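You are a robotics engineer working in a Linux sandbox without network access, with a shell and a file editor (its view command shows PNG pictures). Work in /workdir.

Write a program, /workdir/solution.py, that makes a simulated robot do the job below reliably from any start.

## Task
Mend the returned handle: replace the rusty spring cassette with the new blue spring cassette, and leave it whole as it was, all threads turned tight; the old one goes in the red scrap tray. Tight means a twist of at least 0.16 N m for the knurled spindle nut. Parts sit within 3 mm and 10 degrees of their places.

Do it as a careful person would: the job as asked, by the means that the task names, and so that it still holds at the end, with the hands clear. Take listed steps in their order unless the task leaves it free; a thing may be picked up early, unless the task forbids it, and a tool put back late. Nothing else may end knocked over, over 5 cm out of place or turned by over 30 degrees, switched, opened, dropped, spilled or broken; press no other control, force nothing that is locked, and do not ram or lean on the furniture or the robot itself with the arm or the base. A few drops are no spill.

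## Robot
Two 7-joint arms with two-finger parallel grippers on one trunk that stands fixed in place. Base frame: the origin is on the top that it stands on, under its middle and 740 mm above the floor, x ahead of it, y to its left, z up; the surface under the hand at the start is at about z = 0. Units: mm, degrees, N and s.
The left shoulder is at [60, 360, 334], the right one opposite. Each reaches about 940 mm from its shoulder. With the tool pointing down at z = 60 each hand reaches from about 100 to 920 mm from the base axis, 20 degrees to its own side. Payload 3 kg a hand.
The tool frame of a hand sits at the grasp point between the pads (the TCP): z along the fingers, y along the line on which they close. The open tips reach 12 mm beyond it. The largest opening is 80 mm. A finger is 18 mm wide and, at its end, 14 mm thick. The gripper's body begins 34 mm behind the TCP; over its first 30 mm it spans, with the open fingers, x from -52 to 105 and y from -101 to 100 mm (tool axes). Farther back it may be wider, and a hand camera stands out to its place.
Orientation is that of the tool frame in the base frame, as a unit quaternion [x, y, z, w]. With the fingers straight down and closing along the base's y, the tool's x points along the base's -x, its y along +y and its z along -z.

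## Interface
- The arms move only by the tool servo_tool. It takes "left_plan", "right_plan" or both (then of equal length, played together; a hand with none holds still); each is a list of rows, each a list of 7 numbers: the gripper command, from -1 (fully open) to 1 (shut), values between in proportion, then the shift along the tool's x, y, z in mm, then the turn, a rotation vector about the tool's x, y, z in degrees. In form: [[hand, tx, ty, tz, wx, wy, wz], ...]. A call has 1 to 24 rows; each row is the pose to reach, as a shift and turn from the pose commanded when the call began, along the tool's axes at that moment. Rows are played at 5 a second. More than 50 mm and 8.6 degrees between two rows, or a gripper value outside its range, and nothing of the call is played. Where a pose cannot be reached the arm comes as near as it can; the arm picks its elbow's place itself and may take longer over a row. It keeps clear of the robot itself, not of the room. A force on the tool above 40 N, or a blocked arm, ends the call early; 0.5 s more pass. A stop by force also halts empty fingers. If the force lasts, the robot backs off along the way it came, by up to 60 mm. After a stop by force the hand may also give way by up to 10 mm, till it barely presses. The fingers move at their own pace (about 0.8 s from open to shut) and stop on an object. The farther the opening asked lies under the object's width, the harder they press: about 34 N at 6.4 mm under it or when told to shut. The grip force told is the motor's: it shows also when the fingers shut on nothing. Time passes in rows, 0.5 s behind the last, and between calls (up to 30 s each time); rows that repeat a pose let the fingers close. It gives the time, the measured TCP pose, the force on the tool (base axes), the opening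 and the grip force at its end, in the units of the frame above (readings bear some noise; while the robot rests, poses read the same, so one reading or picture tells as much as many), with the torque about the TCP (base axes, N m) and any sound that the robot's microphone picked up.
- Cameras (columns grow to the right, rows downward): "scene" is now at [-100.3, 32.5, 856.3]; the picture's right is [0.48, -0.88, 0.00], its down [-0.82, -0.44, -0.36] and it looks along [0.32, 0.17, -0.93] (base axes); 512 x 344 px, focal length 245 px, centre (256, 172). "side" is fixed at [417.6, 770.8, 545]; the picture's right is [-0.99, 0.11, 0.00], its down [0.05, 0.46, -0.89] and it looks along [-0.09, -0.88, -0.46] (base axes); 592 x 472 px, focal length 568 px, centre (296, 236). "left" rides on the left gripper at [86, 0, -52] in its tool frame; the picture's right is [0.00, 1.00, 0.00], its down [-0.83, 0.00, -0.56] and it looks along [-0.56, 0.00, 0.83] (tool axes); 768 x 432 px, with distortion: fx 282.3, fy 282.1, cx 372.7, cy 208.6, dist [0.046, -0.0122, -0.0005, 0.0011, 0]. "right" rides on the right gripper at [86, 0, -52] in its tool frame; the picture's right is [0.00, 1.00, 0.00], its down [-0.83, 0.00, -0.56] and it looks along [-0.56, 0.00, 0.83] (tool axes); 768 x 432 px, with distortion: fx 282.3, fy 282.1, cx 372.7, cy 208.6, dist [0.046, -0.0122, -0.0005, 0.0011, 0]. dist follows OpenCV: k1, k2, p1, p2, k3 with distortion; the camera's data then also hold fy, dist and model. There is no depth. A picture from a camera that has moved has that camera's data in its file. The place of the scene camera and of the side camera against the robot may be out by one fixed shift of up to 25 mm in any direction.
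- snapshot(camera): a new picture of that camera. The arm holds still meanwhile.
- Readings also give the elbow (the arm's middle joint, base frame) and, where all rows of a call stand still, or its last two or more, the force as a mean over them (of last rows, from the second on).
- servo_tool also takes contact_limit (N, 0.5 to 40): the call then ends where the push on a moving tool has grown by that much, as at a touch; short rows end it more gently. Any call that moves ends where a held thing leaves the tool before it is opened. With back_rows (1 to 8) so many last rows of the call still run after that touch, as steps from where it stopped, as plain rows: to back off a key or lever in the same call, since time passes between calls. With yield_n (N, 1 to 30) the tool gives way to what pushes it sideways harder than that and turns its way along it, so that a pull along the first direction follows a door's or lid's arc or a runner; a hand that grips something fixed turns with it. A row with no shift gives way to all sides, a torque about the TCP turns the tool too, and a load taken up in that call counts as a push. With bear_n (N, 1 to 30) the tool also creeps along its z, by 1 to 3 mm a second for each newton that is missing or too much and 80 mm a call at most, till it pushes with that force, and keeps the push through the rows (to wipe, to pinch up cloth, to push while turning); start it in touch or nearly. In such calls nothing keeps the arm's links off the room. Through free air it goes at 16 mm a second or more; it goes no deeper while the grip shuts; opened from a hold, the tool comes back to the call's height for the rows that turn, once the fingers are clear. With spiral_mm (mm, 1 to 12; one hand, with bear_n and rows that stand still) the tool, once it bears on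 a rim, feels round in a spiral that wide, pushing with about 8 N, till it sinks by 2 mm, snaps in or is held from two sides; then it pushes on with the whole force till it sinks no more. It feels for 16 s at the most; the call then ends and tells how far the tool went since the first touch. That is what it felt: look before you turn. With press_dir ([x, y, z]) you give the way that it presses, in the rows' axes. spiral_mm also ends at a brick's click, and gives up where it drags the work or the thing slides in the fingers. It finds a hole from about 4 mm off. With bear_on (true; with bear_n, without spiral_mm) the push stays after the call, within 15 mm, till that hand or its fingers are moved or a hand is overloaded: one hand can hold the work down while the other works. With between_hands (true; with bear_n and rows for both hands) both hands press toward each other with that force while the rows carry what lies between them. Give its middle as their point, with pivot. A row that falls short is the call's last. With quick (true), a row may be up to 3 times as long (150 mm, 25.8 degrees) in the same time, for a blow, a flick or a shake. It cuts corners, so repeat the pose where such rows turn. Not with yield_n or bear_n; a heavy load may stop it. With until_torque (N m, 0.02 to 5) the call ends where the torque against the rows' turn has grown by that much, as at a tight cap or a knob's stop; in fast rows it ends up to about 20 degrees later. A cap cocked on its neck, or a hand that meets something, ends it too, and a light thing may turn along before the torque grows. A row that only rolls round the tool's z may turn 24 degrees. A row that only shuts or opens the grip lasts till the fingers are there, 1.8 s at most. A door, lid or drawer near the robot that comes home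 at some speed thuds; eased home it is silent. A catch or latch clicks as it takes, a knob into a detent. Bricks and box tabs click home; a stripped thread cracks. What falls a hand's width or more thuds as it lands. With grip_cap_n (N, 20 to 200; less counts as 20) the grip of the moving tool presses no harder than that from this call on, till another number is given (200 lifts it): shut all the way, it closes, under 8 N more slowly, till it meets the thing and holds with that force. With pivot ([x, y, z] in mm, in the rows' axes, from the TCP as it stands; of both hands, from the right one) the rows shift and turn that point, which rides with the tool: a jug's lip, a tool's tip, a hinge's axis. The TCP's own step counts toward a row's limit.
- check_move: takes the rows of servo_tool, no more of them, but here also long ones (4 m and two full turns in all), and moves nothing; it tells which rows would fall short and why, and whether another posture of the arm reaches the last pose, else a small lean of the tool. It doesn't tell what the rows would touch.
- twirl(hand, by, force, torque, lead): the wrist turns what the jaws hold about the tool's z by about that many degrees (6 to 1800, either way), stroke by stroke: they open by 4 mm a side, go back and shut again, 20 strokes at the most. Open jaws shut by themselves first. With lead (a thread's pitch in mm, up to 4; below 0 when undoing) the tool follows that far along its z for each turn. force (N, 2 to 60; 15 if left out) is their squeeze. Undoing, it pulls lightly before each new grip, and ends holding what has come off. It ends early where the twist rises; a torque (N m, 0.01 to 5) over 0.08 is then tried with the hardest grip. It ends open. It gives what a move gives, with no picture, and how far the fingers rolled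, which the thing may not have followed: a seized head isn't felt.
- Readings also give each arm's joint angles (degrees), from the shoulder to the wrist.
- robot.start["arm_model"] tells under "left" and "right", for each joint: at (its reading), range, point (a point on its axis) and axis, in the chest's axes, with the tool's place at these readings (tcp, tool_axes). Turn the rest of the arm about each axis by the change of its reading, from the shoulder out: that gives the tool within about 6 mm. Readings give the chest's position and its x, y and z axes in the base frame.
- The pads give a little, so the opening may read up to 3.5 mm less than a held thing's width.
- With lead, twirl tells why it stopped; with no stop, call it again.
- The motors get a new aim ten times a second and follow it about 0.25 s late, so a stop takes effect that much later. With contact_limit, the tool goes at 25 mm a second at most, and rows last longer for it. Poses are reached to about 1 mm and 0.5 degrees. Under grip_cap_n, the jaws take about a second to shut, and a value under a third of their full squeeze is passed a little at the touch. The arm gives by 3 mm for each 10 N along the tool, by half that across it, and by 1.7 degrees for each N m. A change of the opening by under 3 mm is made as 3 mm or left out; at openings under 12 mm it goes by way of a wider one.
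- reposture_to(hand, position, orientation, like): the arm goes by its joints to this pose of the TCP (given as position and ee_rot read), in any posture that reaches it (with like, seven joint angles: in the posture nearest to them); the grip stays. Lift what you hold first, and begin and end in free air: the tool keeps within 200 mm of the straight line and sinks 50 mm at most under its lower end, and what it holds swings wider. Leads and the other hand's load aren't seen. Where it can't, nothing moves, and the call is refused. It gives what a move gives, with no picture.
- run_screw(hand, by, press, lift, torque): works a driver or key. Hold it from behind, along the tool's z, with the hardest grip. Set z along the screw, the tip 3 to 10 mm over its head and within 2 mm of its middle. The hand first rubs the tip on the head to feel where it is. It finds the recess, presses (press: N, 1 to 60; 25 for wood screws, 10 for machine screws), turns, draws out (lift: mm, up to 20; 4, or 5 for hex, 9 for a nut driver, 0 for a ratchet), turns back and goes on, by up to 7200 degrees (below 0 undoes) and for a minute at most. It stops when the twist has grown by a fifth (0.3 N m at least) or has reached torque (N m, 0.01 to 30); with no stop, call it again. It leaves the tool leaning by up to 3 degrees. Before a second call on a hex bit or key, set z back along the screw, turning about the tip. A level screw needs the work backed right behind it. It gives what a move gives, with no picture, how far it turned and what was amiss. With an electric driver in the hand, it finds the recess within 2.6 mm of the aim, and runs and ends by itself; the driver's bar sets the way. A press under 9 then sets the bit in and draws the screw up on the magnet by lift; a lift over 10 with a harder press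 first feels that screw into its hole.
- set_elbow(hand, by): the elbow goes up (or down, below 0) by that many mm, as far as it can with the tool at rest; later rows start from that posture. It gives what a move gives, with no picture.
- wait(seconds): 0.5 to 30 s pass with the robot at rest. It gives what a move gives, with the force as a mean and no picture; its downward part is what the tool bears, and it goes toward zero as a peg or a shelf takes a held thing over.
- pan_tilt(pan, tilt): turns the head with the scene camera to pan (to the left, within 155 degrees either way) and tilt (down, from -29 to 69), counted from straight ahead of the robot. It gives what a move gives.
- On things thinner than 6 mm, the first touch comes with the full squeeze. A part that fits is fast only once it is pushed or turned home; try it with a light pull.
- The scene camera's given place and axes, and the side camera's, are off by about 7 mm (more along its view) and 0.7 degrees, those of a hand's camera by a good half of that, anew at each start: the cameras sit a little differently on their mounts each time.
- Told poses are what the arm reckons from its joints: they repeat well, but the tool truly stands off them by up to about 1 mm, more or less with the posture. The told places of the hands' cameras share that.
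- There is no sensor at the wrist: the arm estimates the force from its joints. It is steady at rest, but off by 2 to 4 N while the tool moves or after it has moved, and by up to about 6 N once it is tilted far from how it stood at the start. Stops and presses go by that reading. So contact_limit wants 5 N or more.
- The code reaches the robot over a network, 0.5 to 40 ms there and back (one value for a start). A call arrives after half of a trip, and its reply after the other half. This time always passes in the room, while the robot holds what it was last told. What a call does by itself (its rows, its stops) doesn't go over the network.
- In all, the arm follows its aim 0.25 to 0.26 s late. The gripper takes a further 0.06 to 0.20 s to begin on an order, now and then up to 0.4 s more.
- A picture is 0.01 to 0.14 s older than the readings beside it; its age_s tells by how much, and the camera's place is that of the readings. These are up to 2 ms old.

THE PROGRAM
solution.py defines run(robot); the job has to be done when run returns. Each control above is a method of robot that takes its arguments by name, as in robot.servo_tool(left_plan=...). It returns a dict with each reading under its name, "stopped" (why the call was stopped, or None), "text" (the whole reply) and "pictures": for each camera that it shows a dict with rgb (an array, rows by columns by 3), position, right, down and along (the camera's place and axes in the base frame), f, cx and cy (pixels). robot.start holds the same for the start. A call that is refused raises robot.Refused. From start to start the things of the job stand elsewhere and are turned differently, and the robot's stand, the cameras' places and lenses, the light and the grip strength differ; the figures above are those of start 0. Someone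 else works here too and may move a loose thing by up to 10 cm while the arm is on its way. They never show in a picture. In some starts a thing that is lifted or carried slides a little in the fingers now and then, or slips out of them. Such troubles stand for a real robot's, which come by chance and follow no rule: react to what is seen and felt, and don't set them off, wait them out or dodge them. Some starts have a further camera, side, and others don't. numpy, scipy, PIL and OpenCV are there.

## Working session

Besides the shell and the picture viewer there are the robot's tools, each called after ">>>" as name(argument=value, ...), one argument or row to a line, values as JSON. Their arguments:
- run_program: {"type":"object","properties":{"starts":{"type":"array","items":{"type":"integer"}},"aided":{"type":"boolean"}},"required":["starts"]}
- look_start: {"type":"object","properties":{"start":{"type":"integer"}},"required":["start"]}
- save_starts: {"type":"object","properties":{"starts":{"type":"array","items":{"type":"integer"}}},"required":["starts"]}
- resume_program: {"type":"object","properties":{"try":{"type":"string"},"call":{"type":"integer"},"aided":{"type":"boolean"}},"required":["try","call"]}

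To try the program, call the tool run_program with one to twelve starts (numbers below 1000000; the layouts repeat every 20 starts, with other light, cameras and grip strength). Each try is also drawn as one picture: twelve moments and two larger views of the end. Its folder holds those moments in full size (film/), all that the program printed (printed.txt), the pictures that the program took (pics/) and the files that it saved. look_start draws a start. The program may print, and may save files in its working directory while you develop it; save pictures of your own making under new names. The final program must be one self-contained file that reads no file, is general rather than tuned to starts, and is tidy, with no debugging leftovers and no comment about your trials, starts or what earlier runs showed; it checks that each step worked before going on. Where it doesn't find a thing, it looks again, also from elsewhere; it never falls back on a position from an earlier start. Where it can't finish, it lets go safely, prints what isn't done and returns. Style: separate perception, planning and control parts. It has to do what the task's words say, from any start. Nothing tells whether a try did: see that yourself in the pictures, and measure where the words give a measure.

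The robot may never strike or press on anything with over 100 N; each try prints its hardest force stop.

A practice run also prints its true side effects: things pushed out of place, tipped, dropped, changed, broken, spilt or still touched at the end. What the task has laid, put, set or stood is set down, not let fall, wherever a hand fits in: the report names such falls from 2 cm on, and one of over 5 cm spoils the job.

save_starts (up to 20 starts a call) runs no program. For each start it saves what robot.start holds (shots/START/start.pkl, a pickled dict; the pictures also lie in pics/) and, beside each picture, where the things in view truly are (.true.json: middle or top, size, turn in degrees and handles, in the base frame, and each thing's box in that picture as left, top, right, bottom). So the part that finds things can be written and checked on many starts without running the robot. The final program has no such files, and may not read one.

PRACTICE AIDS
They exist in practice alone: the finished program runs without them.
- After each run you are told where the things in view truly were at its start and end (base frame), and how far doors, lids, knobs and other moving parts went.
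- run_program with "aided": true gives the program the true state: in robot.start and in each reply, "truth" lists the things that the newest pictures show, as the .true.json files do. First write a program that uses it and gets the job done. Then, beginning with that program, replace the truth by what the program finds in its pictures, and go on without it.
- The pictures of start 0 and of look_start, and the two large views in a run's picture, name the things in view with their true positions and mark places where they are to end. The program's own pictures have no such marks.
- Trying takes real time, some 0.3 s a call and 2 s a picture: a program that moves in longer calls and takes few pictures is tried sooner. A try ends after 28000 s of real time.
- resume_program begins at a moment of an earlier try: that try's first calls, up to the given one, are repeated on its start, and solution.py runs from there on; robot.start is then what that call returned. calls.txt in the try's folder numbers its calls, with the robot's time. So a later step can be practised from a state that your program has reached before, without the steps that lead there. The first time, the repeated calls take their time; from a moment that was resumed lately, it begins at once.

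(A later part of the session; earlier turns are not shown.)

```bash
cd /workdir && cat src/a_head.py && cat src/d_control.py | head -420
```

```text
"""Mend the returned handle: swap its rusty spring cassette for the new blue one.

The stack on the square spindle is, from below: spring cassette, stop cam, knurled nut, dust cup.
Units are mm, degrees, N and s. Poses are 4 x 4 matrices in the base frame unless named otherwise.
The file has four parts: what the things look like, perception, planning and control.
"""
import contextlib
import itertools
from dataclasses import dataclass

import cv2
import numpy as np
from scipy.ndimage import gaussian_filter1d
from scipy.optimize import least_squares
from scipy.spatial.transform import Rotation


class Trouble(Exception):
    """A step could not be done."""


class OutOfReach(Trouble):
    """A part can't be taken from where it lies."""


class Mishap(Trouble):
    """Something went wrong that another try may put right."""


class Blocked(Mishap):
    """The arm did not get to where it was sent."""


# ======================================================================================
# Poses
# ======================================================================================

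def shift(x, y, z):
    pose = np.eye(4)
    pose[:3, 3] = x, y, z
    return pose


def turn(x, y, z):
    pose = np.eye(4)
    pose[:3, :3] = Rotation.from_rotvec([x, y, z], degrees=True).as_matrix()
    return pose


def frame(place, yaw=0.0):
    return shift(*place) @ turn(0, 0, yaw)


def tool_pose(place, yaw, lean=0.0):
    """Fingers down, the camera toward yaw + 180; a lean tips the fingers toward the camera's side."""
    return frame(place, yaw) @ turn(0, 180, 0) @ turn(0, lean, 0)


def raised(pose, height):
    return shift(0, 0, height) @ pose


def inverse(pose):
    return np.linalg.inv(pose)


def carry(pose, points):
    """Points (n, 3) moved by one pose or by a stack of them."""
    return points @ np.swapaxes(pose[..., :3, :3], -1, -2) + pose[..., None, :3, 3]


def heading(pose):
    return bearing(pose[:3, 0])


def tilt(pose):
    return float(np.degrees(np.arccos(min(1.0, abs(pose[2, 2])))))


def wrap(angle):
    return (angle + 180.0) % 360.0 - 180.0


def apart(a, b):
    """Level distance between two poses."""
    return float(np.linalg.norm(a[:2, 3] - b[:2, 3]))


def unit(vectors):
    return vectors / (np.linalg.norm(vectors, axis=-1, keepdims=True) + 1e-9)


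def bearing(vector):
    return float(np.degrees(np.arctan2(vector[1], vector[0])))


def rotation_vector(pose):
    return Rotation.from_matrix(pose[:3, :3]).as_rotvec(degrees=True)


def grid(half_x, half_y, step):
    x, y = np.meshgrid(np.arange(-half_x, half_x + 1e-6, step), np.arange(-half_y, half_y + 1e-6, step))
    return np.c_[x.ravel(), y.ravel(), np.zeros(x.size)]


# ======================================================================================
# The things
# ======================================================================================
# An outline is an array of edge points, one row each: place (3), level outward normal (2), the
# height of the wall under the edge, the colour channel, and whether the inside is higher (1) or
# lower (-1) in that channel, or either (0).

LIGHT, BLUE, YELLOW, RED, BROWN = range(5)


def ring(radius, z, channel, sign, count, wall=0.0, skip=0.0):
    angle = np.radians(np.linspace(skip, 360 - skip, count, endpoint=bool(skip)))
    c, s = np.cos(angle), np.sin(angle)
    return np.c_[radius * c, radius * s, np.full(count, z), c, s, np.tile([wall, channel, sign], (count, 1))]


def side(start, end, z, channel, sign, count, wall=0.0):
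    """A straight edge with the inside to its left."""
    start, along = np.array(start, float), np.subtract(end, start)
    points = start + np.linspace(0.15, 0.85, count)[:, None] * along
    normal = np.array([along[1], -along[0]]) / np.linalg.norm(along)
    return np.c_[points, np.tile([z, *normal, wall, channel, sign], (count, 1))]


def oblong(x0, x1, y0, y1, z, channel, sign, count, wall=0.0):
    corners = [(x0, y0), (x1, y0), (x1, y1), (x0, y1)]
    return np.vstack([side(corners[i], corners[(i + 1) % 4], z, channel, sign, count, wall) for i in range(4)])


def lug(root, reach, half, z, channel, sign):
    corners = [(root, -half), (reach, -half), (reach, half), (root, half)]
    return np.vstack([side(corners[i], corners[i + 1], z, channel, sign, 6, z) for i in range(3)])


def drum_edges(radius, height, channel, sign, bore):
    """The edges that a round part shows from any side, with x toward the camera: its contour, and those on its face."""
    flanks = [(0, s * radius, z, 0, s, 0, channel, sign) for s in (-1, 1) for z in np.linspace(0.15, 0.85, 5) * height]
    return (np.vstack([ring(radius, height, channel, sign, 24, wall=height), flanks]),
            np.vstack([ring(radius, height, LIGHT, 0, 7, skip=110) * [-1, 1, 1, -1, 1, 1, 1, 1],
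                       ring(bore, height, channel if sign else LIGHT, -1, 12 * (bore > 0))]))


@dataclass(frozen=True, eq=False)
class Part:
    """A loose round part. Its frame is under its middle, with x toward the lug, if it has one."""
    name: str
    radius: float
    height: float
    reach: float          # radius with the lug
    rise: float           # how far above its underside the finger tips take it
    rests: tuple          # heights at which its underside may rest on the spindle, its seat first
    lug_way: float        # its yaw in the handle
    rings: np.ndarray     # the edges that look the same however it is turned
    marks: np.ndarray     # the edges that show how it is turned
    body: tuple           # the edges that it shows however it has fallen
    tint: tuple           # the range of its hue (red is 0, yellow 90) and that of its saturation
    plain: float          # the score by which it is plainly known then
    telltale: tuple       # an edge that only one face has (radius, channel, sign), and whether that is the underside

    @property
    def seat(self):
        return self.rests[0]

    @property
    def keyed(self):
        return len(self.marks) > 0

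    @property
    def opening(self):
        """How wide the jaws open to go round it."""
        return 2 * self.radius + 20

    @property
    def play(self):
        """How far it can slide down in the fingers before they lose it."""
        return self.height - self.rise

    @property
    def outline(self):
        return np.vstack([self.rings, self.marks])

    @property
    def flip(self):
        """From its frame to the frame that it seems to have when it lies upside down, and back."""
        return shift(0, 0, self.height) @ turn(180, 0, 0)

    def middle(self, pose):
        return pose[:3, 3] + pose[:3, 2] * self.height / 2

    def middle_height(self, upness):
        """How high its middle is above level ground, where its axis has that upward part."""
        return self.radius * np.sqrt(np.maximum(0, 1 - upness ** 2)) + self.height / 2 * np.abs(upness)


def cassette(name, channel, coloured_to, tint, telltale):
    """A spring cassette whose colour reaches out to that radius."""
    marks = np.vstack([lug(18.7, 24.0, 3.5, 12, channel, 1), oblong(-4.2, 4.2, -4.2, 4.2, 13, channel, -1, 4)])
    return Part(name, 18.7, 13, 24.3, 3.5, (80, SQUARE_TOP, STUD_TOP), -90,
                ring(coloured_to, 13, channel, 1, 48, wall=13, skip=18), marks,
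                drum_edges(18.7, 13, channel, 1, 4.7), tint, 0.8, telltale)


# The handle's frame is on the bench under the spindle, with y toward the yellow label.
HOLDER_FOOT = 8.0
PLATE_TOP = 80.0
CLAMP_TOP = 84.0
CLAMP_PLACES = (-100, 100)
SQUARE_TOP = 101.0
STUD_TOP = 110.0
LABEL = oblong(-12, 12, 40, 80, PLATE_TOP, YELLOW, 1, 10)
HOLDER = np.vstack([LABEL, side((-55, 150), (-55, -150), 8, LIGHT, -1, 16, wall=8),
                    side((-55, -150), (55, -150), 8, LIGHT, -1, 6, wall=8),
                    side((55, -150), (55, 150), 8, LIGHT, -1, 16, wall=8),
                    side((55, 150), (-55, 150), 8, LIGHT, -1, 6, wall=8)])
CUP_TOP = np.vstack([ring(28, 120, channel, 1, 24) for channel in (YELLOW, LIGHT)])
PLATE = np.vstack([LABEL] + [side((32 * s, y * s), (32 * s, (y + 60) * s), PLATE_TOP, LIGHT, 1, 8)
                             for s in (-1, 1) for y in (-92, 32)])
THREAD_PITCH = 1.0
THREAD_TURNS = 6.2

NO_MARKS = np.zeros((0, 8))
NEW = cassette("blue spring cassette", BLUE, 18.7, (-140, -90, 0.12, 9), (16.0, BLUE, -1, False))
OLD = cassette("rusty spring cassette", BROWN, 18.4, (9, 45, 0.14, 9), None)
CAM = Part("stop cam", 13.2, 9, 22.5, 1.8, (93, SQUARE_TOP, STUD_TOP), 90,
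           ring(13.2, 8.6, YELLOW, 1, 36, wall=8.2, skip=30),
           np.vstack([lug(13.2, 22.0, 5.0, 7, YELLOW, 1), oblong(-4.25, 4.25, -4.25, 4.25, 9, YELLOW, -1, 5)]),
           drum_edges(13.2, 9, YELLOW, 1, 4.7), (45, 85, 0.2, 9), 0.85, None)
NUT = Part("spindle nut", 12.8, 12, 13, 1.8, (102, 102 + THREAD_TURNS * THREAD_PITCH), 0,
           np.vstack([ring(12.8, 12, LIGHT, 0, 32, wall=12), ring(3.3, 12, LIGHT, -1, 20)]), NO_MARKS,
           drum_edges(12.8, 12, LIGHT, 0, 3.3), (-180, 180, 0, 0.3), 0.45, (9.2, LIGHT, 1, True))
CUP = Part("dust cup", 28, 40, 28, 16, (80,), 0,
           np.vstack([ring(28, 38, channel, 1, 48, wall=38) for channel in (YELLOW, LIGHT)]), NO_MARKS,
           drum_edges(28, 40, YELLOW, 1, 0), (35, 95, 0.04, 0.2), 0.5, (26.0, LIGHT, -1, True))

TRAY = oblong(-55, 55, -75, 75, 26, RED, 1, 10, wall=26)
TRAY_FLOOR = 4.0

# The leaflet's frame is under the middle of its front edge, with x away from the reader. Its print is
# given as patches (left, right, bottom, top, brightness) on the sloping board.
LEAFLET_SLOPE = turn(0, 30, 0)
LEAFLET_PRINT = [(195, -70, 280, 296, -1), (-62, -192, 48, 90, -1), (-55, -180, 126, 136, -1),
                 (80, 0, 72, 84, -1), (20, -35, 46, 64, -1), (180, 115, 192, 210, -1), (95, -195, 144, 154, -1),
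                 (198, 130, 14, 32, -1), (-58, -195, 14, 32, 1), (-58, -195, 102, 118, 1), (95, -45, 14, 30, 1),
                 (95, -45, 118, 136, 1), (195, 108, 146, 172, 1), (95, -195, 226, 240, 1), (-85, -200, 280, 298, 1)]



# ======================================================================================
# Control
# ======================================================================================

GRIP_FORCE = 40.0
TIGHT = 0.25                                    # N m; the job asks for 0.16, and the arm's reading is rough
SEATED = 5.0                                    # a part that has slid in the fingers seems that far above its seat
CARRY_HEIGHT = STUD_TOP + 7                     # for a part that has slid as far as it can
STILL = np.eye(4)
SURVEY_SPOTS = ((290, -60, 0), (290, 170, 0), (290, -270, 0), (150, -130, 0), (150, 130, 0))
SWEEP_SPOTS = [(130, y, 0) for y in (-170, 0, 170)] + [(340, y, 0) for y in (-500, -300, -100, 100, 300, 500)]


@dataclass
class Load:
    """A part in the hand, and the tool's pose in the part's frame."""
    part: Part
    grip: np.ndarray

    @property
    def balls(self):
        balls = part_balls(self.part)
        return np.c_[carry(inverse(self.grip), balls[:, :3]), balls[:, 3]]


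class Arm:
    """One arm with its gripper and camera. Its aim is the pose last commanded, its pose the one last read."""

    def __init__(self, robot, side):
        self.robot, self.side = robot, side
        self.mount_error, self.calibrated = np.zeros(6), False
        self.jaw_command, self.load, self.heard = -1.0, None, ""
        self.read(robot.start)
        self.aim = self.pose

    def read(self, reply):
        def reading(name):
            return np.array(reply[f"{self.side}_{name}"], float)

        self.pose = shift(*reading("position"))
        self.pose[:3, :3] = Rotation.from_quat(reading("ee_rot")).as_matrix()
        self.joints, self.opening = reading("joint angles"), float(reading("opening"))
        self.heard += "".join(line for line in reply["text"].splitlines() if line.startswith("heard"))

    def call(self, control, **arguments):
        """Use one of the robot's controls, and notice at once when the load is lost."""
        try:
            reply = getattr(self.robot, control)(**arguments)
        except self.robot.Refused as refusal:
            raise Blocked(f"{control} was refused: {refusal}") from None
        self.read(reply)
        if self.load and not self.holds(self.load.part, self.load.grip):
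            self.load, self.aim = None, self.pose
            raise Mishap("it has slipped out of the fingers")
        return reply

    def look(self):
        return View(self.robot.snapshot(camera=self.side)["pictures"][self.side], self.mount_error)

    def play(self, steps, **options):
        """Play poses that are given from the aim, one row each. False if the call was stopped."""
        plan = np.array([[self.jaw_command, *step[:3, 3], *rotation_vector(step)] for step in steps])
        stopped = self.call("servo_tool", **{f"{self.side}_plan": plan.tolist()}, **options)["stopped"]
        self.aim = self.pose if stopped or "bear_n" in options else self.aim @ steps[-1]
        return not stopped

    def move(self, target, step=25.0, **options):
        """Go straight to the target, so many mm a row. False if the call was stopped."""
        while True:
            rest = inverse(self.aim) @ target
            way, spin = rest[:3, 3], rotation_vector(rest)
            count = int(max(np.linalg.norm(way) / step, np.linalg.norm(spin) / 8)) + 1
            shares = np.arange(1, min(count, 24) + 1) / count
            if not self.play([shift(*way * share) @ turn(*spin * share) for share in shares], **options):
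                return False
            if count <= 24:
                return True

    def is_at(self, target, within=2.0):
        miss = inverse(target) @ self.pose
        return np.linalg.norm(miss[:3, 3]) < within and np.linalg.norm(rotation_vector(miss)) < 2

    def reach(self, target, **options):
        """Go straight to the target through free air, and see to it that the tool is there."""
        for within in (1.3, 2.0, 2.0):
            unhindered = self.move(target, **options)
            if self.is_at(target, within if unhindered else 2.0):
                return
            if not unhindered:
                raise Blocked("the hand was stopped on its way")
            self.aim = self.pose
        raise Blocked("the hand fell short of its place")

    def swing(self, pose, posture):
        """Go by the joints to the pose, in about that posture."""
        stopped = self.call("reposture_to", hand=self.side, position=pose[:3, 3].tolist(), like=posture.tolist(),
                            orientation=Rotation.from_matrix(pose[:3, :3]).as_quat().tolist())["stopped"]
        self.aim = pose if self.is_at(pose) else self.pose
        if stopped:
            raise Mishap(f"the arm was {stopped}")

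    def open(self, opening):
        self.jaw_command, self.load = 1 - 2 * min(opening, WIDEST) / WIDEST, None
        self.play([STILL])

    def shut(self):
        self.jaw_command = 1.0
        self.play([STILL] * 3, grip_cap_n=GRIP_FORCE)
< truncated lines 361-363 >
...   """Whether the jaws are as far apart as the part keeps them, across its width or its faces."""
        least, most = (part.height,) * 2 if abs(grip[2, 1]) > 0.7 else (2 * part.radius, part.radius + part.reach)
        return least - 4.5 < self.opening < most + 2.5

    def twirl(self, by, force):
        """Turn what is between the jaws along its thread. Returns how far, and whether it stopped early."""
        self.load = None
        reply = self.call("twirl", hand=self.side, by=by, force=force, lead=float(np.sign(by)) * THREAD_PITCH)
        self.aim = self.pose
        return abs(reply["fingers rolled"]), bool(reply["stopped"])


class Job:
    """The steps of the repair. One arm works at a time, while the other is parked."""

    def __init__(self, robot):
        chest = shift(*robot.start["chest position"])
        chest[:3, :3] = np.transpose(robot.start["chest axes"])
        self.arms = {side: Arm(robot, side) for side in OTHER}
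        self.room = Room({side: Chain(robot.start["arm_model"][side], chest) for side in OTHER})
        self.planner = Planner(self.room)
        self.arm = self.arms["right"]
        self.fitter = self.stance = None
        self.survey_spots = list(SURVEY_SPOTS)
        self.surveying, self.first_views = True, []

    def steps(self):
        """The job in its order: what each step is, and what does it."""
        plan = self.planner
        return [("find the handle, the tray and the new cassette", self.survey),
                ("take off the dust cup", lambda: self.bring(CUP, plan.bench)),
                ("take off the nut", lambda: self.bring(NUT, plan.plate)),
                ("take off the stop cam", lambda: self.bring(CAM, plan.plate)),
                ("put the rusty cassette in the scrap tray", self.scrap),
                ("fit the blue cassette", lambda: self.bring(NEW, plan.spindle)),
                ("fit the stop cam", lambda: self.bring(CAM, plan.spindle)),
                ("fit the nut and turn it tight", lambda: self.bring(NUT, plan.spindle)),
                ("press on the dust cup", lambda: self.bring(CUP, plan.spindle))]

    # ---- getting about ----

    def follow(self, postures, end=None):
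        """Go through the postures, by the joints or else with the tool along the same way; end is the last pose."""
        arm, chain, hops = self.arm, self.room.chains[self.arm.side], []
        for start, goal in zip([arm.joints] + postures, postures):
            hops += list(np.linspace(start, goal, int(np.abs(goal - start)[:6].max() / 45) + 2)[1:])
        poses = chain.forward(np.array(hops))[0]
        if end is not None:
            poses[-1] = end
        for pose, posture in zip(poses, hops):
            try:
                arm.swing(pose, posture)
            except Blocked:
                for stop in [*chain.forward(np.linspace(arm.joints, posture, 5)[1:-1])[0], pose]:
                    arm.reach(stop)

    def travel(self, posture, pose=None):
        arm = self.arm
        self.stance = arm.side, posture
        way = self.planner.route(arm.side, arm.joints, posture, arm.opening, arm.load and arm.load.balls)
        if way is None:
            raise Blocked("there is no free way for the arm")
        self.follow(way, pose)

    def use(self, side):
        """Make ready to work with one arm: the other is parked, and this one's camera is calibrated."""
        self.park(self.arms[OTHER[side]])
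        self.arm = self.arms[side]
        if not self.arm.calibrated:
            self.calibrate()

    def park(self, arm):
        self.arm, parking = arm, self.room.parking[arm.side]
        if np.abs(arm.joints - parking).max() > 20:
            self.travel(parking)

    def centre_wrist(self):
        """Roll the hand till its last joint has room to turn either way."""
        arm = self.arm
        arm.reach(arm.aim @ turn(0, 0, self.room.chains[arm.side].roll_to_middle(arm.joints)))

    def back_off(self):
        """Take the open hand away from whatever it is next to."""
        arm = self.arm
        if arm.pose[2, 3] < 70 + PLATE_TOP * self.room.over_handle(arm.pose):
            arm.reach(arm.aim @ shift(0, 0, -HOVER))

    def views_from(self, postures):
        """The picture from each of the postures that the arm gets to."""
        for posture in postures:
            with contextlib.suppress(Blocked):
                self.travel(posture)
                view = self.arm.look()
                if self.surveying:
                    self.first_views.append((self.arm.side, posture, view))
                yield view

    def views_of(self, spot, *sights):
        """Pictures of the spot, one for each distance and lean, or as near to them as the arm can get."""
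        def postures(distance, lean):
            for farther, steeper in itertools.product((0, 45, 90), (0, 12, -12)):
                found = self.planner.sights(arm.side, spot, distance + farther, lean + steeper, arm.joints, taken)
                yield from found[:2]

        arm, taken = self.arm, []
        for sight in sights:
            for view in itertools.islice(self.views_from(itertools.islice(postures(*sight), 2)), 1):
                taken.append(view.place)
                yield view

    def revisit(self):
        """Pairs of pictures: those that were taken first, and new ones from the same places."""
        pairs = []
        for side, posture, before in self.first_views:
            self.use(side)
            self.arm.open(WIDEST)
            before.correct(self.arm.mount_error)
            pairs += [(before, after) for after in self.views_from([posture])]
        return pairs

    def overviews(self):
        """Pictures of the bench from above, each from another place."""
        for _ in SURVEY_SPOTS:
            self.survey_spots.append(self.survey_spots.pop(0))
            yield from self.views_of(self.survey_spots[-1], (430, STRAIGHT_DOWN))

    # ---- finding things ----

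    def survey(self):
        """Find the handle, the tray, the leaflet and the new cassette, and choose the arm for the spindle."""
        room = self.room
        for side in ("left", "right"):
            self.arm = self.arms[side]
            self.follow([room.chains[side].drawn_in(self.arm.joints)] + [room.parking[side]] * (side == "left"))
        views, handle = [], None
        for view in self.overviews():
            views.append(view)
            handle = find_handle(view) if handle is None else handle
            room.tray = find_tray(view) if room.tray is None else room.tray
            if handle is not None and room.tray is not None:
                break
        else:
            raise Trouble("the handle or the scrap tray is not to be seen")
        slanted = list(self.views_of(handle[:3, 3] + [230, 0, 0], (500, 10)))
        room.handle, room.leaflet = handle, find_leaflet(views[-1:] + slanted, handle)
        room.parts = {part: raised(handle, part.seat) @ turn(0, 0, part.lug_way) for part in (OLD, CAM, NUT, CUP)}
        self.fitter = self.planner.fitter()
        self.use(self.fitter)
        self.surveying = False
        tries = [find_part(view, NEW, shift(250, 0, 0), 520, lambda places: room.supported(NEW, places))
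                 for view in views]
        room.parts[NEW], share = max(tries, key=by_score)
        if share < SEEN:
            self.search(NEW, room.parts[NEW][:3, 3])

    def calibrate(self):
        """Learn how the camera sits on the hand, and where exactly the handle is."""
        arm, room = self.arm, self.room
        arm.calibrated, views = True, list(self.views_from(self.planner.calibration_postures(arm.side, arm.joints)))
        mount_error, handle, share = calibrate(views, room.handle) if len(views) >= 3 else (None, None, 0)
        if share > 0.4:
            arm.mount_error = mount_error
            if arm.side == self.fitter:
                room.set_handle(handle)
        elif arm.side == self.fitter:
            raise Trouble("the handle is not seen well enough to work on it")

    def sweep(self, spot):
        """Close pictures of the whole bench, one at a time, those near the spot first."""
        for place in sorted(np.array(SWEEP_SPOTS), key=lambda place: np.linalg.norm(place - spot)):
            self.use(self.planner.onlooker(place, self.arm.side))
            yield from self.views_of(place, (280, STRAIGHT_DOWN))

    def sightings(self, part, spot, views):
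        """A close look at each thing that may be the part, first in the given views, then all over the bench.

        The nut and the cam are small and easily mistaken, so for them only what has changed counts.
        """
        room, tried = self.room, []
        pairs = self.revisit() if part in (NUT, CAM) else []
        close = [after for _, after in pairs if np.linalg.norm(after.place - room.handle[:3, 3]) < 350]
        for views in filter(None, itertools.chain([close, views], zip(self.sweep(spot)))):
            places = room.resting_places(part, views[0].aim, 230)
            found = find_fallen(views, part, places[~unchanged(pairs, places + [0, 0, 10])], room.floor_for(part))
            for middle in [part.middle(pose) for pose, score in found[:4] if score > 0.7 * part.plain]:
                if all(np.linalg.norm(middle - other) > 12 for other in tried):
                    tried.append(middle)
                    sighting = self.inspect(part, middle)
                    if sighting.sureness and not unchanged(pairs, part.middle(sighting.pose)[None])[0]:
                        yield sighting

    def search(self, part, spot):
        """Find a part that was last known to be near the spot, however it lies now."""
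        room, best = self.room, Sighting()
        room.parts.pop(part, None)
        room.fallen.discard(part)
        views = list(self.views_of(spot, (280, STRAIGHT_DOWN), (280, 10)))
        on_spindle = [find_on_spindle(view, part, room.handle) for view in views]
        if len(views) > 1 and min(share for _, share in on_spindle) > SEEN:
            room.parts[part] = on_spindle[-1][0]
            return
        for sighting in self.sightings(part, spot, views):
            best = max(best, sighting, key=lambda sighting: sighting.sureness)
            if best.sureness >= 1:
                break
        if best.sureness < 0.45:
            raise Trouble(f"the {part.name} is not to be seen")
        room.parts[part] = best.pose
        if not best.flat:
            room.fallen.add(part)
        if best.sureness < 0.7:
            raise OutOfReach(f"the {part.name} is not seen well enough to be taken")

    def inspect(self, part, middle):
        """Take a close look at what may be the part."""
        self.use(self.planner.onlooker(middle, self.arm.side))
        views = list(self.views_of(middle, (200, STRAIGHT_DOWN), (200, 5), (200, 5)))
        return sight_part(views, part, middle, self.room) if len(views) > 1 else Sighting()

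    def locate(self, part, view):
        """Find a part in a close view. Returns by how many mm and degrees it lay off.

        A fainter outline will do where the part is expected than anywhere else.
        """
        room, expected, flipped = self.room, self.room.parts[part], False
        if part in room.stacked():
            pose, share = find_on_spindle(view, part, room.handle)
        else:
            pose, share = find_part(view, part, expected, 12)
            if share < SEEN:
                pose, share = find_part(view, part, expected, 120, lambda places: room.supported(part, places))
            flipped = upside_down(view, part, pose) != (part in room.upside_down)
        if share < SEEN - 0.1 * (apart(pose, expected) < 5):
            raise Mishap("it is not seen where it should be")
        room.parts[part] = pose
        room.upside_down ^= {part} if flipped else set()
        turned = 180 if flipped else abs(wrap(heading(pose) - heading(expected))) * part.keyed
        return np.linalg.norm((pose - expected)[:3, 3]), turned

    def locate_tray(self, view):
        """Find the tray anew in a close view, or else from above."""
        for view in itertools.chain([view], self.overviews()):
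            tray = find_tray(view, self.room.tray)
            if tray is not None:
                self.room.tray = tray
                return
        raise Trouble("the scrap tray is not to be seen")

    # ---- moving parts ----

    def bring(self, part, goal_of):
        """Carry a part to its goal, by way of the bench where one grip or one arm won't do."""
        upset = False
        for _ in range(14):
            try:
                if upset:
                    self.recover(part)
                upset, goal = False, goal_of(part)
                leg = self.approach(part, goal)
                self.take(part, leg)
                self.put(self.turn_over() if part in self.room.upside_down else leg.goal)
                if leg.goal is goal:
                    return
            except Mishap as mishap:
                print(f"The {part.name}: {mishap}. Trying again.")
                upset = True
                if isinstance(mishap, Blocked):
                    self.planner.shun(*self.stance)
        raise Trouble(f"too many mishaps with the {part.name}")

    def scrap(self):
        """Put the rusty cassette in the tray. If it has slipped in where no hand fits, it may stay so."""
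        try:
            self.bring(OLD, self.planner.tray)
        except OutOfReach:
            if not self.room.in_tray(OLD):
                raise

    def approach(self, part, goal):
        """Bring a hand over the part, wherever it has got to. Returns the plan for the carry."""
        leg = None
        for look in range(6):
            if leg is None:
                self.room.make_way(self.room.parts[part][:3, 3])
                leg = self.planner.next_leg(part, goal, self.fitter)
            if leg is None:
                self.clear_way(part, goal)
            self.use(leg.side)
            tool = leg.tool(self.room.parts[part])
            costs, postures = self.planner.stances(leg.side, tool[None], leg.opening, part)
            if np.isinf(costs[0]):
                leg = None
                continue
            hover, self.stance = tool @ shift(0, 0, -HOVER), (leg.side, postures[0])
            if np.abs(postures[0] - self.arm.joints).max() < 15 and apart(hover, self.arm.pose) < 60:
                self.arm.reach(hover)
            else:
                self.travel(postures[0], hover)
            distance, angle = (0, 0) if part in self.room.fallen else self.locate(part, self.arm.look())
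            if distance < 2 and angle < 3 + look:
                return leg
            if distance > 12 or angle > 15:
                leg = None
        raise Mishap("it does not stay in its place")

    def clear_way(self, part, goal):
        """Move aside what keeps the hands from the part. That may shift the part, so it has to be found anew."""
        other = self.planner.hindrance(part, goal, self.fitter)
```

```bash
cd /workdir && sed -n 420,649p src/d_control.py; sed -n 105,118p src/d_control.py
```

```text
        other = self.planner.hindrance(part, goal, self.fitter)
        if other is None:
            raise OutOfReach(f"no arm can carry the {part.name} to its place")
        self.bring(other, self.planner.bench)
        raise Mishap(f"the {other.name} was in the way")

    def take(self, part, leg):
        """Grip the part under the hand, free it from the spindle if it is there, and lift it."""
        arm, room = self.arm, self.room
        pose, stacked = room.parts[part], part in room.stacked()
        tool = leg.tool(pose)
        arm.open(leg.opening)
        self.close_on(part, tool, leg.grip)
        if stacked and part is NUT:
            pose = self.unscrew(pose)
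        grip = inverse(pose) @ arm.pose
        arm.load = Load(part, grip @ shift(0, part.middle(inverse(grip))[1], 0))
        del room.parts[part]
        room.fallen.discard(part)
        if stacked and part is CUP:
            arm.move(raised(arm.aim, 16), step=1.5)
        self.lift()
        if stacked and part is NUT:
            self.centre_wrist()

    def close_on(self, part, tool, grip):
        """Bring the open jaws round the part and shut them."""
        arm = self.arm
        arm.reach(tool @ shift(0, 0, -40))
        arm.reach(tool, step=5, contact_limit=10)
        arm.shut()
        if not arm.holds(part, grip):
            raise Mishap("the jaws did not close on it")

    def lift(self):
        """Raise the hand till what it holds is clear of the stud, or well off the bench."""
        arm, balls = self.arm, self.arm.load.balls
        underside = (carry(arm.pose, balls[:, :3])[:, 2] - balls[:, 3]).min()
        if underside > PLATE_TOP - 5:
            arm.reach(raised(arm.aim, max(0, CARRY_HEIGHT + arm.load.part.play - underside)), step=6)
        elif underside < 30:
            arm.reach(arm.aim @ shift(0, 0, -35 - arm.load.part.play))

    def turn_over(self):
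        """Pass the load, which is upside down, to the other hand. Returns where that can set it down."""
        giver, taker = self.arm, self.arms[OTHER[self.arm.side]]
        part = giver.load.part
        grip, stances = self.planner.meeting(giver.side, part, giver.load.grip)
        try:
            for self.arm in (giver, taker):
                tool, posture = stances[self.arm.side]
                self.travel(posture, tool @ shift(0, 0, -HOVER))
            giver.reach(stances[giver.side][0])
            taker.open(part.opening)
            self.close_on(part, giver.pose @ inverse(giver.load.grip) @ part.flip @ grip, grip)
            giver.open(part.opening)
            taker.load = Load(part, grip)
            self.room.upside_down.remove(part)
        finally:
            holder, free = (taker, giver) if taker.load else (giver, taker)
            free.open(part.opening)
            free.reach(free.aim @ shift(0, 0, -HOVER))
            self.park(free)
            self.arm = holder
        return self.planner.rest(part, grip)

    def hover_over(self, goal):
        """Carry the load to above the handiest place in the goal. Returns that place."""
        arm, part, grip = self.arm, self.arm.load.part, self.arm.load.grip
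        _, place, posture = self.planner.best_place(arm.side, part, grip, goal, arm.joints)
        if place is None:
            raise Mishap("with this grip the arm does not reach its place")
        above = raised(place @ grip, part.play + min(36, CARRY_HEIGHT - place[2, 3]))
        self.travel(self.room.chains[arm.side].solve(above[None], posture[None])[0][0], above)
        return place

    def put(self, goal):
        """Carry the load to the goal, put it there, and see that it is there."""
        arm, room, part = self.arm, self.room, self.arm.load.part
        place = self.hover_over(goal)
        if goal.kind == "tray":
            self.locate_tray(arm.look())
            place = self.hover_over(self.planner.tray(part))
        fit = {NUT: self.screw_on, CUP: self.press_on}.get(part, self.slip_on)
        (fit if goal.kind == "spindle" else self.set_down)(place @ arm.load.grip)
        room.parts[part] = place
        arm.open(part.opening)
        arm.reach(arm.aim @ shift(0, 0, -HOVER))
        if goal.kind == "rest":
            return self.recover(part)
        view = arm.look()
        if goal.kind == "tray":
            self.locate_tray(view)
        distance, angle = self.locate(part, view)
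        if goal.kind == "spindle" and (distance > 3 or angle > 8) or goal.kind == "tray" and not room.in_tray(part):
            raise Mishap("it does not lie as it should")

    def set_down(self, tool):
        """Lower the load till it touches, which is early if it has slid in the fingers."""
        arm = self.arm
        for _ in range(3):
            arm.move(raised(tool, -2.5), step=3, contact_limit=6)
            if arm.pose[2, 3] < tool[2, 3] + 2:
                return
        if arm.pose[2, 3] > tool[2, 3] + arm.load.part.play + 1:
            raise Blocked("something is in the way")

    def recover(self, part):
        """Get to where the part lies at a known place and the hand is empty."""
        arm, room = self.arm, self.room
        if arm.load:
            self.lift()
            return self.put(self.planner.rest(part, arm.load.grip))
        last = room.parts.pop(part, arm.pose)
        room.upside_down.discard(part)
        arm.open(max(arm.opening, part.opening))
        self.back_off()
        self.use(arm.side)
        spot = last[:3, 3] * [1, 1, 0] + [0, 0, PLATE_TOP * room.over_handle(last) + 10]
        self.search(part, spot)

    def withdraw(self):
        """Leave nothing in the hand, and the hand clear of the work."""
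        arm = self.arm
            if arm.load:
                self.recover(arm.load.part)
        with contextlib.suppress(Trouble):
            if arm.load:
                arm.move(raised(arm.aim, -arm.aim[2, 3]), step=3, contact_limit=6)
        with contextlib.suppress(Trouble):
            arm.open(max(arm.opening, arm.load.part.opening if arm.load else 0))
            self.back_off()
            self.travel(self.room.parking[arm.side])

    # ---- work on the spindle ----

    def unscrew(self, pose):
        """Undo the gripped nut till it is free. Returns its pose then."""
        arm = self.arm
        height, middles = arm.pose[2, 3] - pose[2, 3], []
        for _ in range(6):
            arm.twirl(-800, GRIP_FORCE)
            middles.append(arm.pose[:2, 3])
            if arm.holds(NUT):
                arm.shut()
                if len(middles) > 2:
                    self.room.set_handle(frame((*np.mean(middles, axis=0), 0), heading(self.room.handle)))
                return raised(self.room.handle, arm.pose[2, 3] - height)
        raise Mishap("it does not come off its thread")

    def slip_on(self, tool):
        """Lower a keyed part over the stud and the square, feeling for the way where it catches."""
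        def seated():
            return arm.pose[2, 3] < tool[2, 3] + SEATED

        arm = self.arm
        wiggle = [turn(0, 0, 5 * np.sin(phase)) for phase in np.linspace(0, 2 * np.pi, 17)[1:]]
        for attempt in range(4):
            if attempt > 1:
                arm.play(wiggle, bear_n=6, yield_n=3)
            arm.move(raised(arm.aim, tool[2, 3] - 2 - arm.aim[2, 3]), step=2, contact_limit=7)
            if not seated():
                arm.play([STILL] * 2, bear_n=8, spiral_mm=3 + attempt)
            if seated():
                arm.play([STILL] * 3, bear_n=8)
                return
        raise Mishap("it does not go down on the spindle")

    def screw_on(self, tool):
        """Set the nut on the stud, run it down its thread and turn it tight."""
        arm, whole = self.arm, 360 * THREAD_TURNS
        start = raised(tool, THREAD_TURNS * THREAD_PITCH)
        arm.move(raised(start, -2), step=1.5, contact_limit=6)
        arm.play([STILL] * 2, bear_n=6, spiral_mm=4)
        self.room.parts[NUT] = raised(self.room.handle, NUT.rests[1])
        rolled = 0.0
        for _ in range(7):
            angle, stopped = arm.twirl(720, 15)
            rolled += angle
            if arm.opening < 2 * NUT.radius:
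                raise Mishap("it has not caught on its thread")
            if rolled > whole + (-200 if stopped else 200):
                return self.tighten(tool)
            arm.reach(tool_pose((*tool[:2, 3], arm.pose[2, 3]), heading(arm.pose) + 180))
        raise Mishap("it does not run down its thread")

    def tighten(self, tool):
        """Turn the nut with the hardest grip till the twist has been reached in two strokes running."""
        arm, reached = self.arm, 0
        roll = self.room.chains[arm.side].roll_to_middle(arm.joints)
        start = tool_pose(tool[:3, 3], heading(arm.pose) + 180) @ turn(0, 0, np.clip(roll - 30, -170, 170))
        for _ in range(10):
            arm.open(NUT.opening - 10)
            arm.reach(start)
            arm.shut()
            if not arm.holds(NUT):
                break
            free = arm.play([turn(0, 0, angle) for angle in range(8, 49, 8)], until_torque=TIGHT)
            reached = 0 if free else reached + 1
            if reached == 2:
                arm.play([turn(0, 0, angle) for angle in (8, 16, 24)])
                return
        raise Mishap("it does not turn tight")

    def press_on(self, tool):
        """Press the cup down till it is heard to snap home."""
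        arm = self.arm
        arm.heard = ""
        arm.move(raised(tool, -1), step=2, contact_limit=8)
        if arm.pose[2, 3] > tool[2, 3] + SEATED:
            arm.play([STILL] * 2, bear_n=8, spiral_mm=5)
        arm.play([STILL] * 10, bear_n=30)
        if "snap" not in arm.heard:
            arm.move(raised(arm.aim, -15), step=1)
        if "snap" not in arm.heard:
            raise Mishap("it does not snap home")


def run(robot):
    """Do the steps in their order. Whatever stops them, the hand lets go safely and goes clear."""
    job = Job(robot)
    steps = job.steps()
    try:
        while steps:
            steps[0][1]()
            print("Done:", steps.pop(0)[0])
    except Exception as trouble:
        print(f"Stopped: {trouble}. Not done: {'; '.join(name for name, _ in steps)}.")
    job.withdraw()
        self.jaw_command, self.load = 1 - 2 * min(opening, WIDEST) / WIDEST, None
        self.play([STILL])

    def shut(self):
        self.jaw_command = 1.0
        self.play([STILL] * 3, grip_cap_n=GRIP_FORCE)

    def holds(self, part, grip=STILL):
        """Whether the jaws are as far apart as the part keeps them, across its width or its faces."""
        least, most = (part.height,) * 2 if abs(grip[2, 1]) > 0.7 else (2 * part.radius, part.radius + part.reach)
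        return least - 4.5 < self.opening < most + 2.5

    def twirl(self, by, force):
        """Turn what is between the jaws along its thread. Returns how far, and whether it stopped early."""
```

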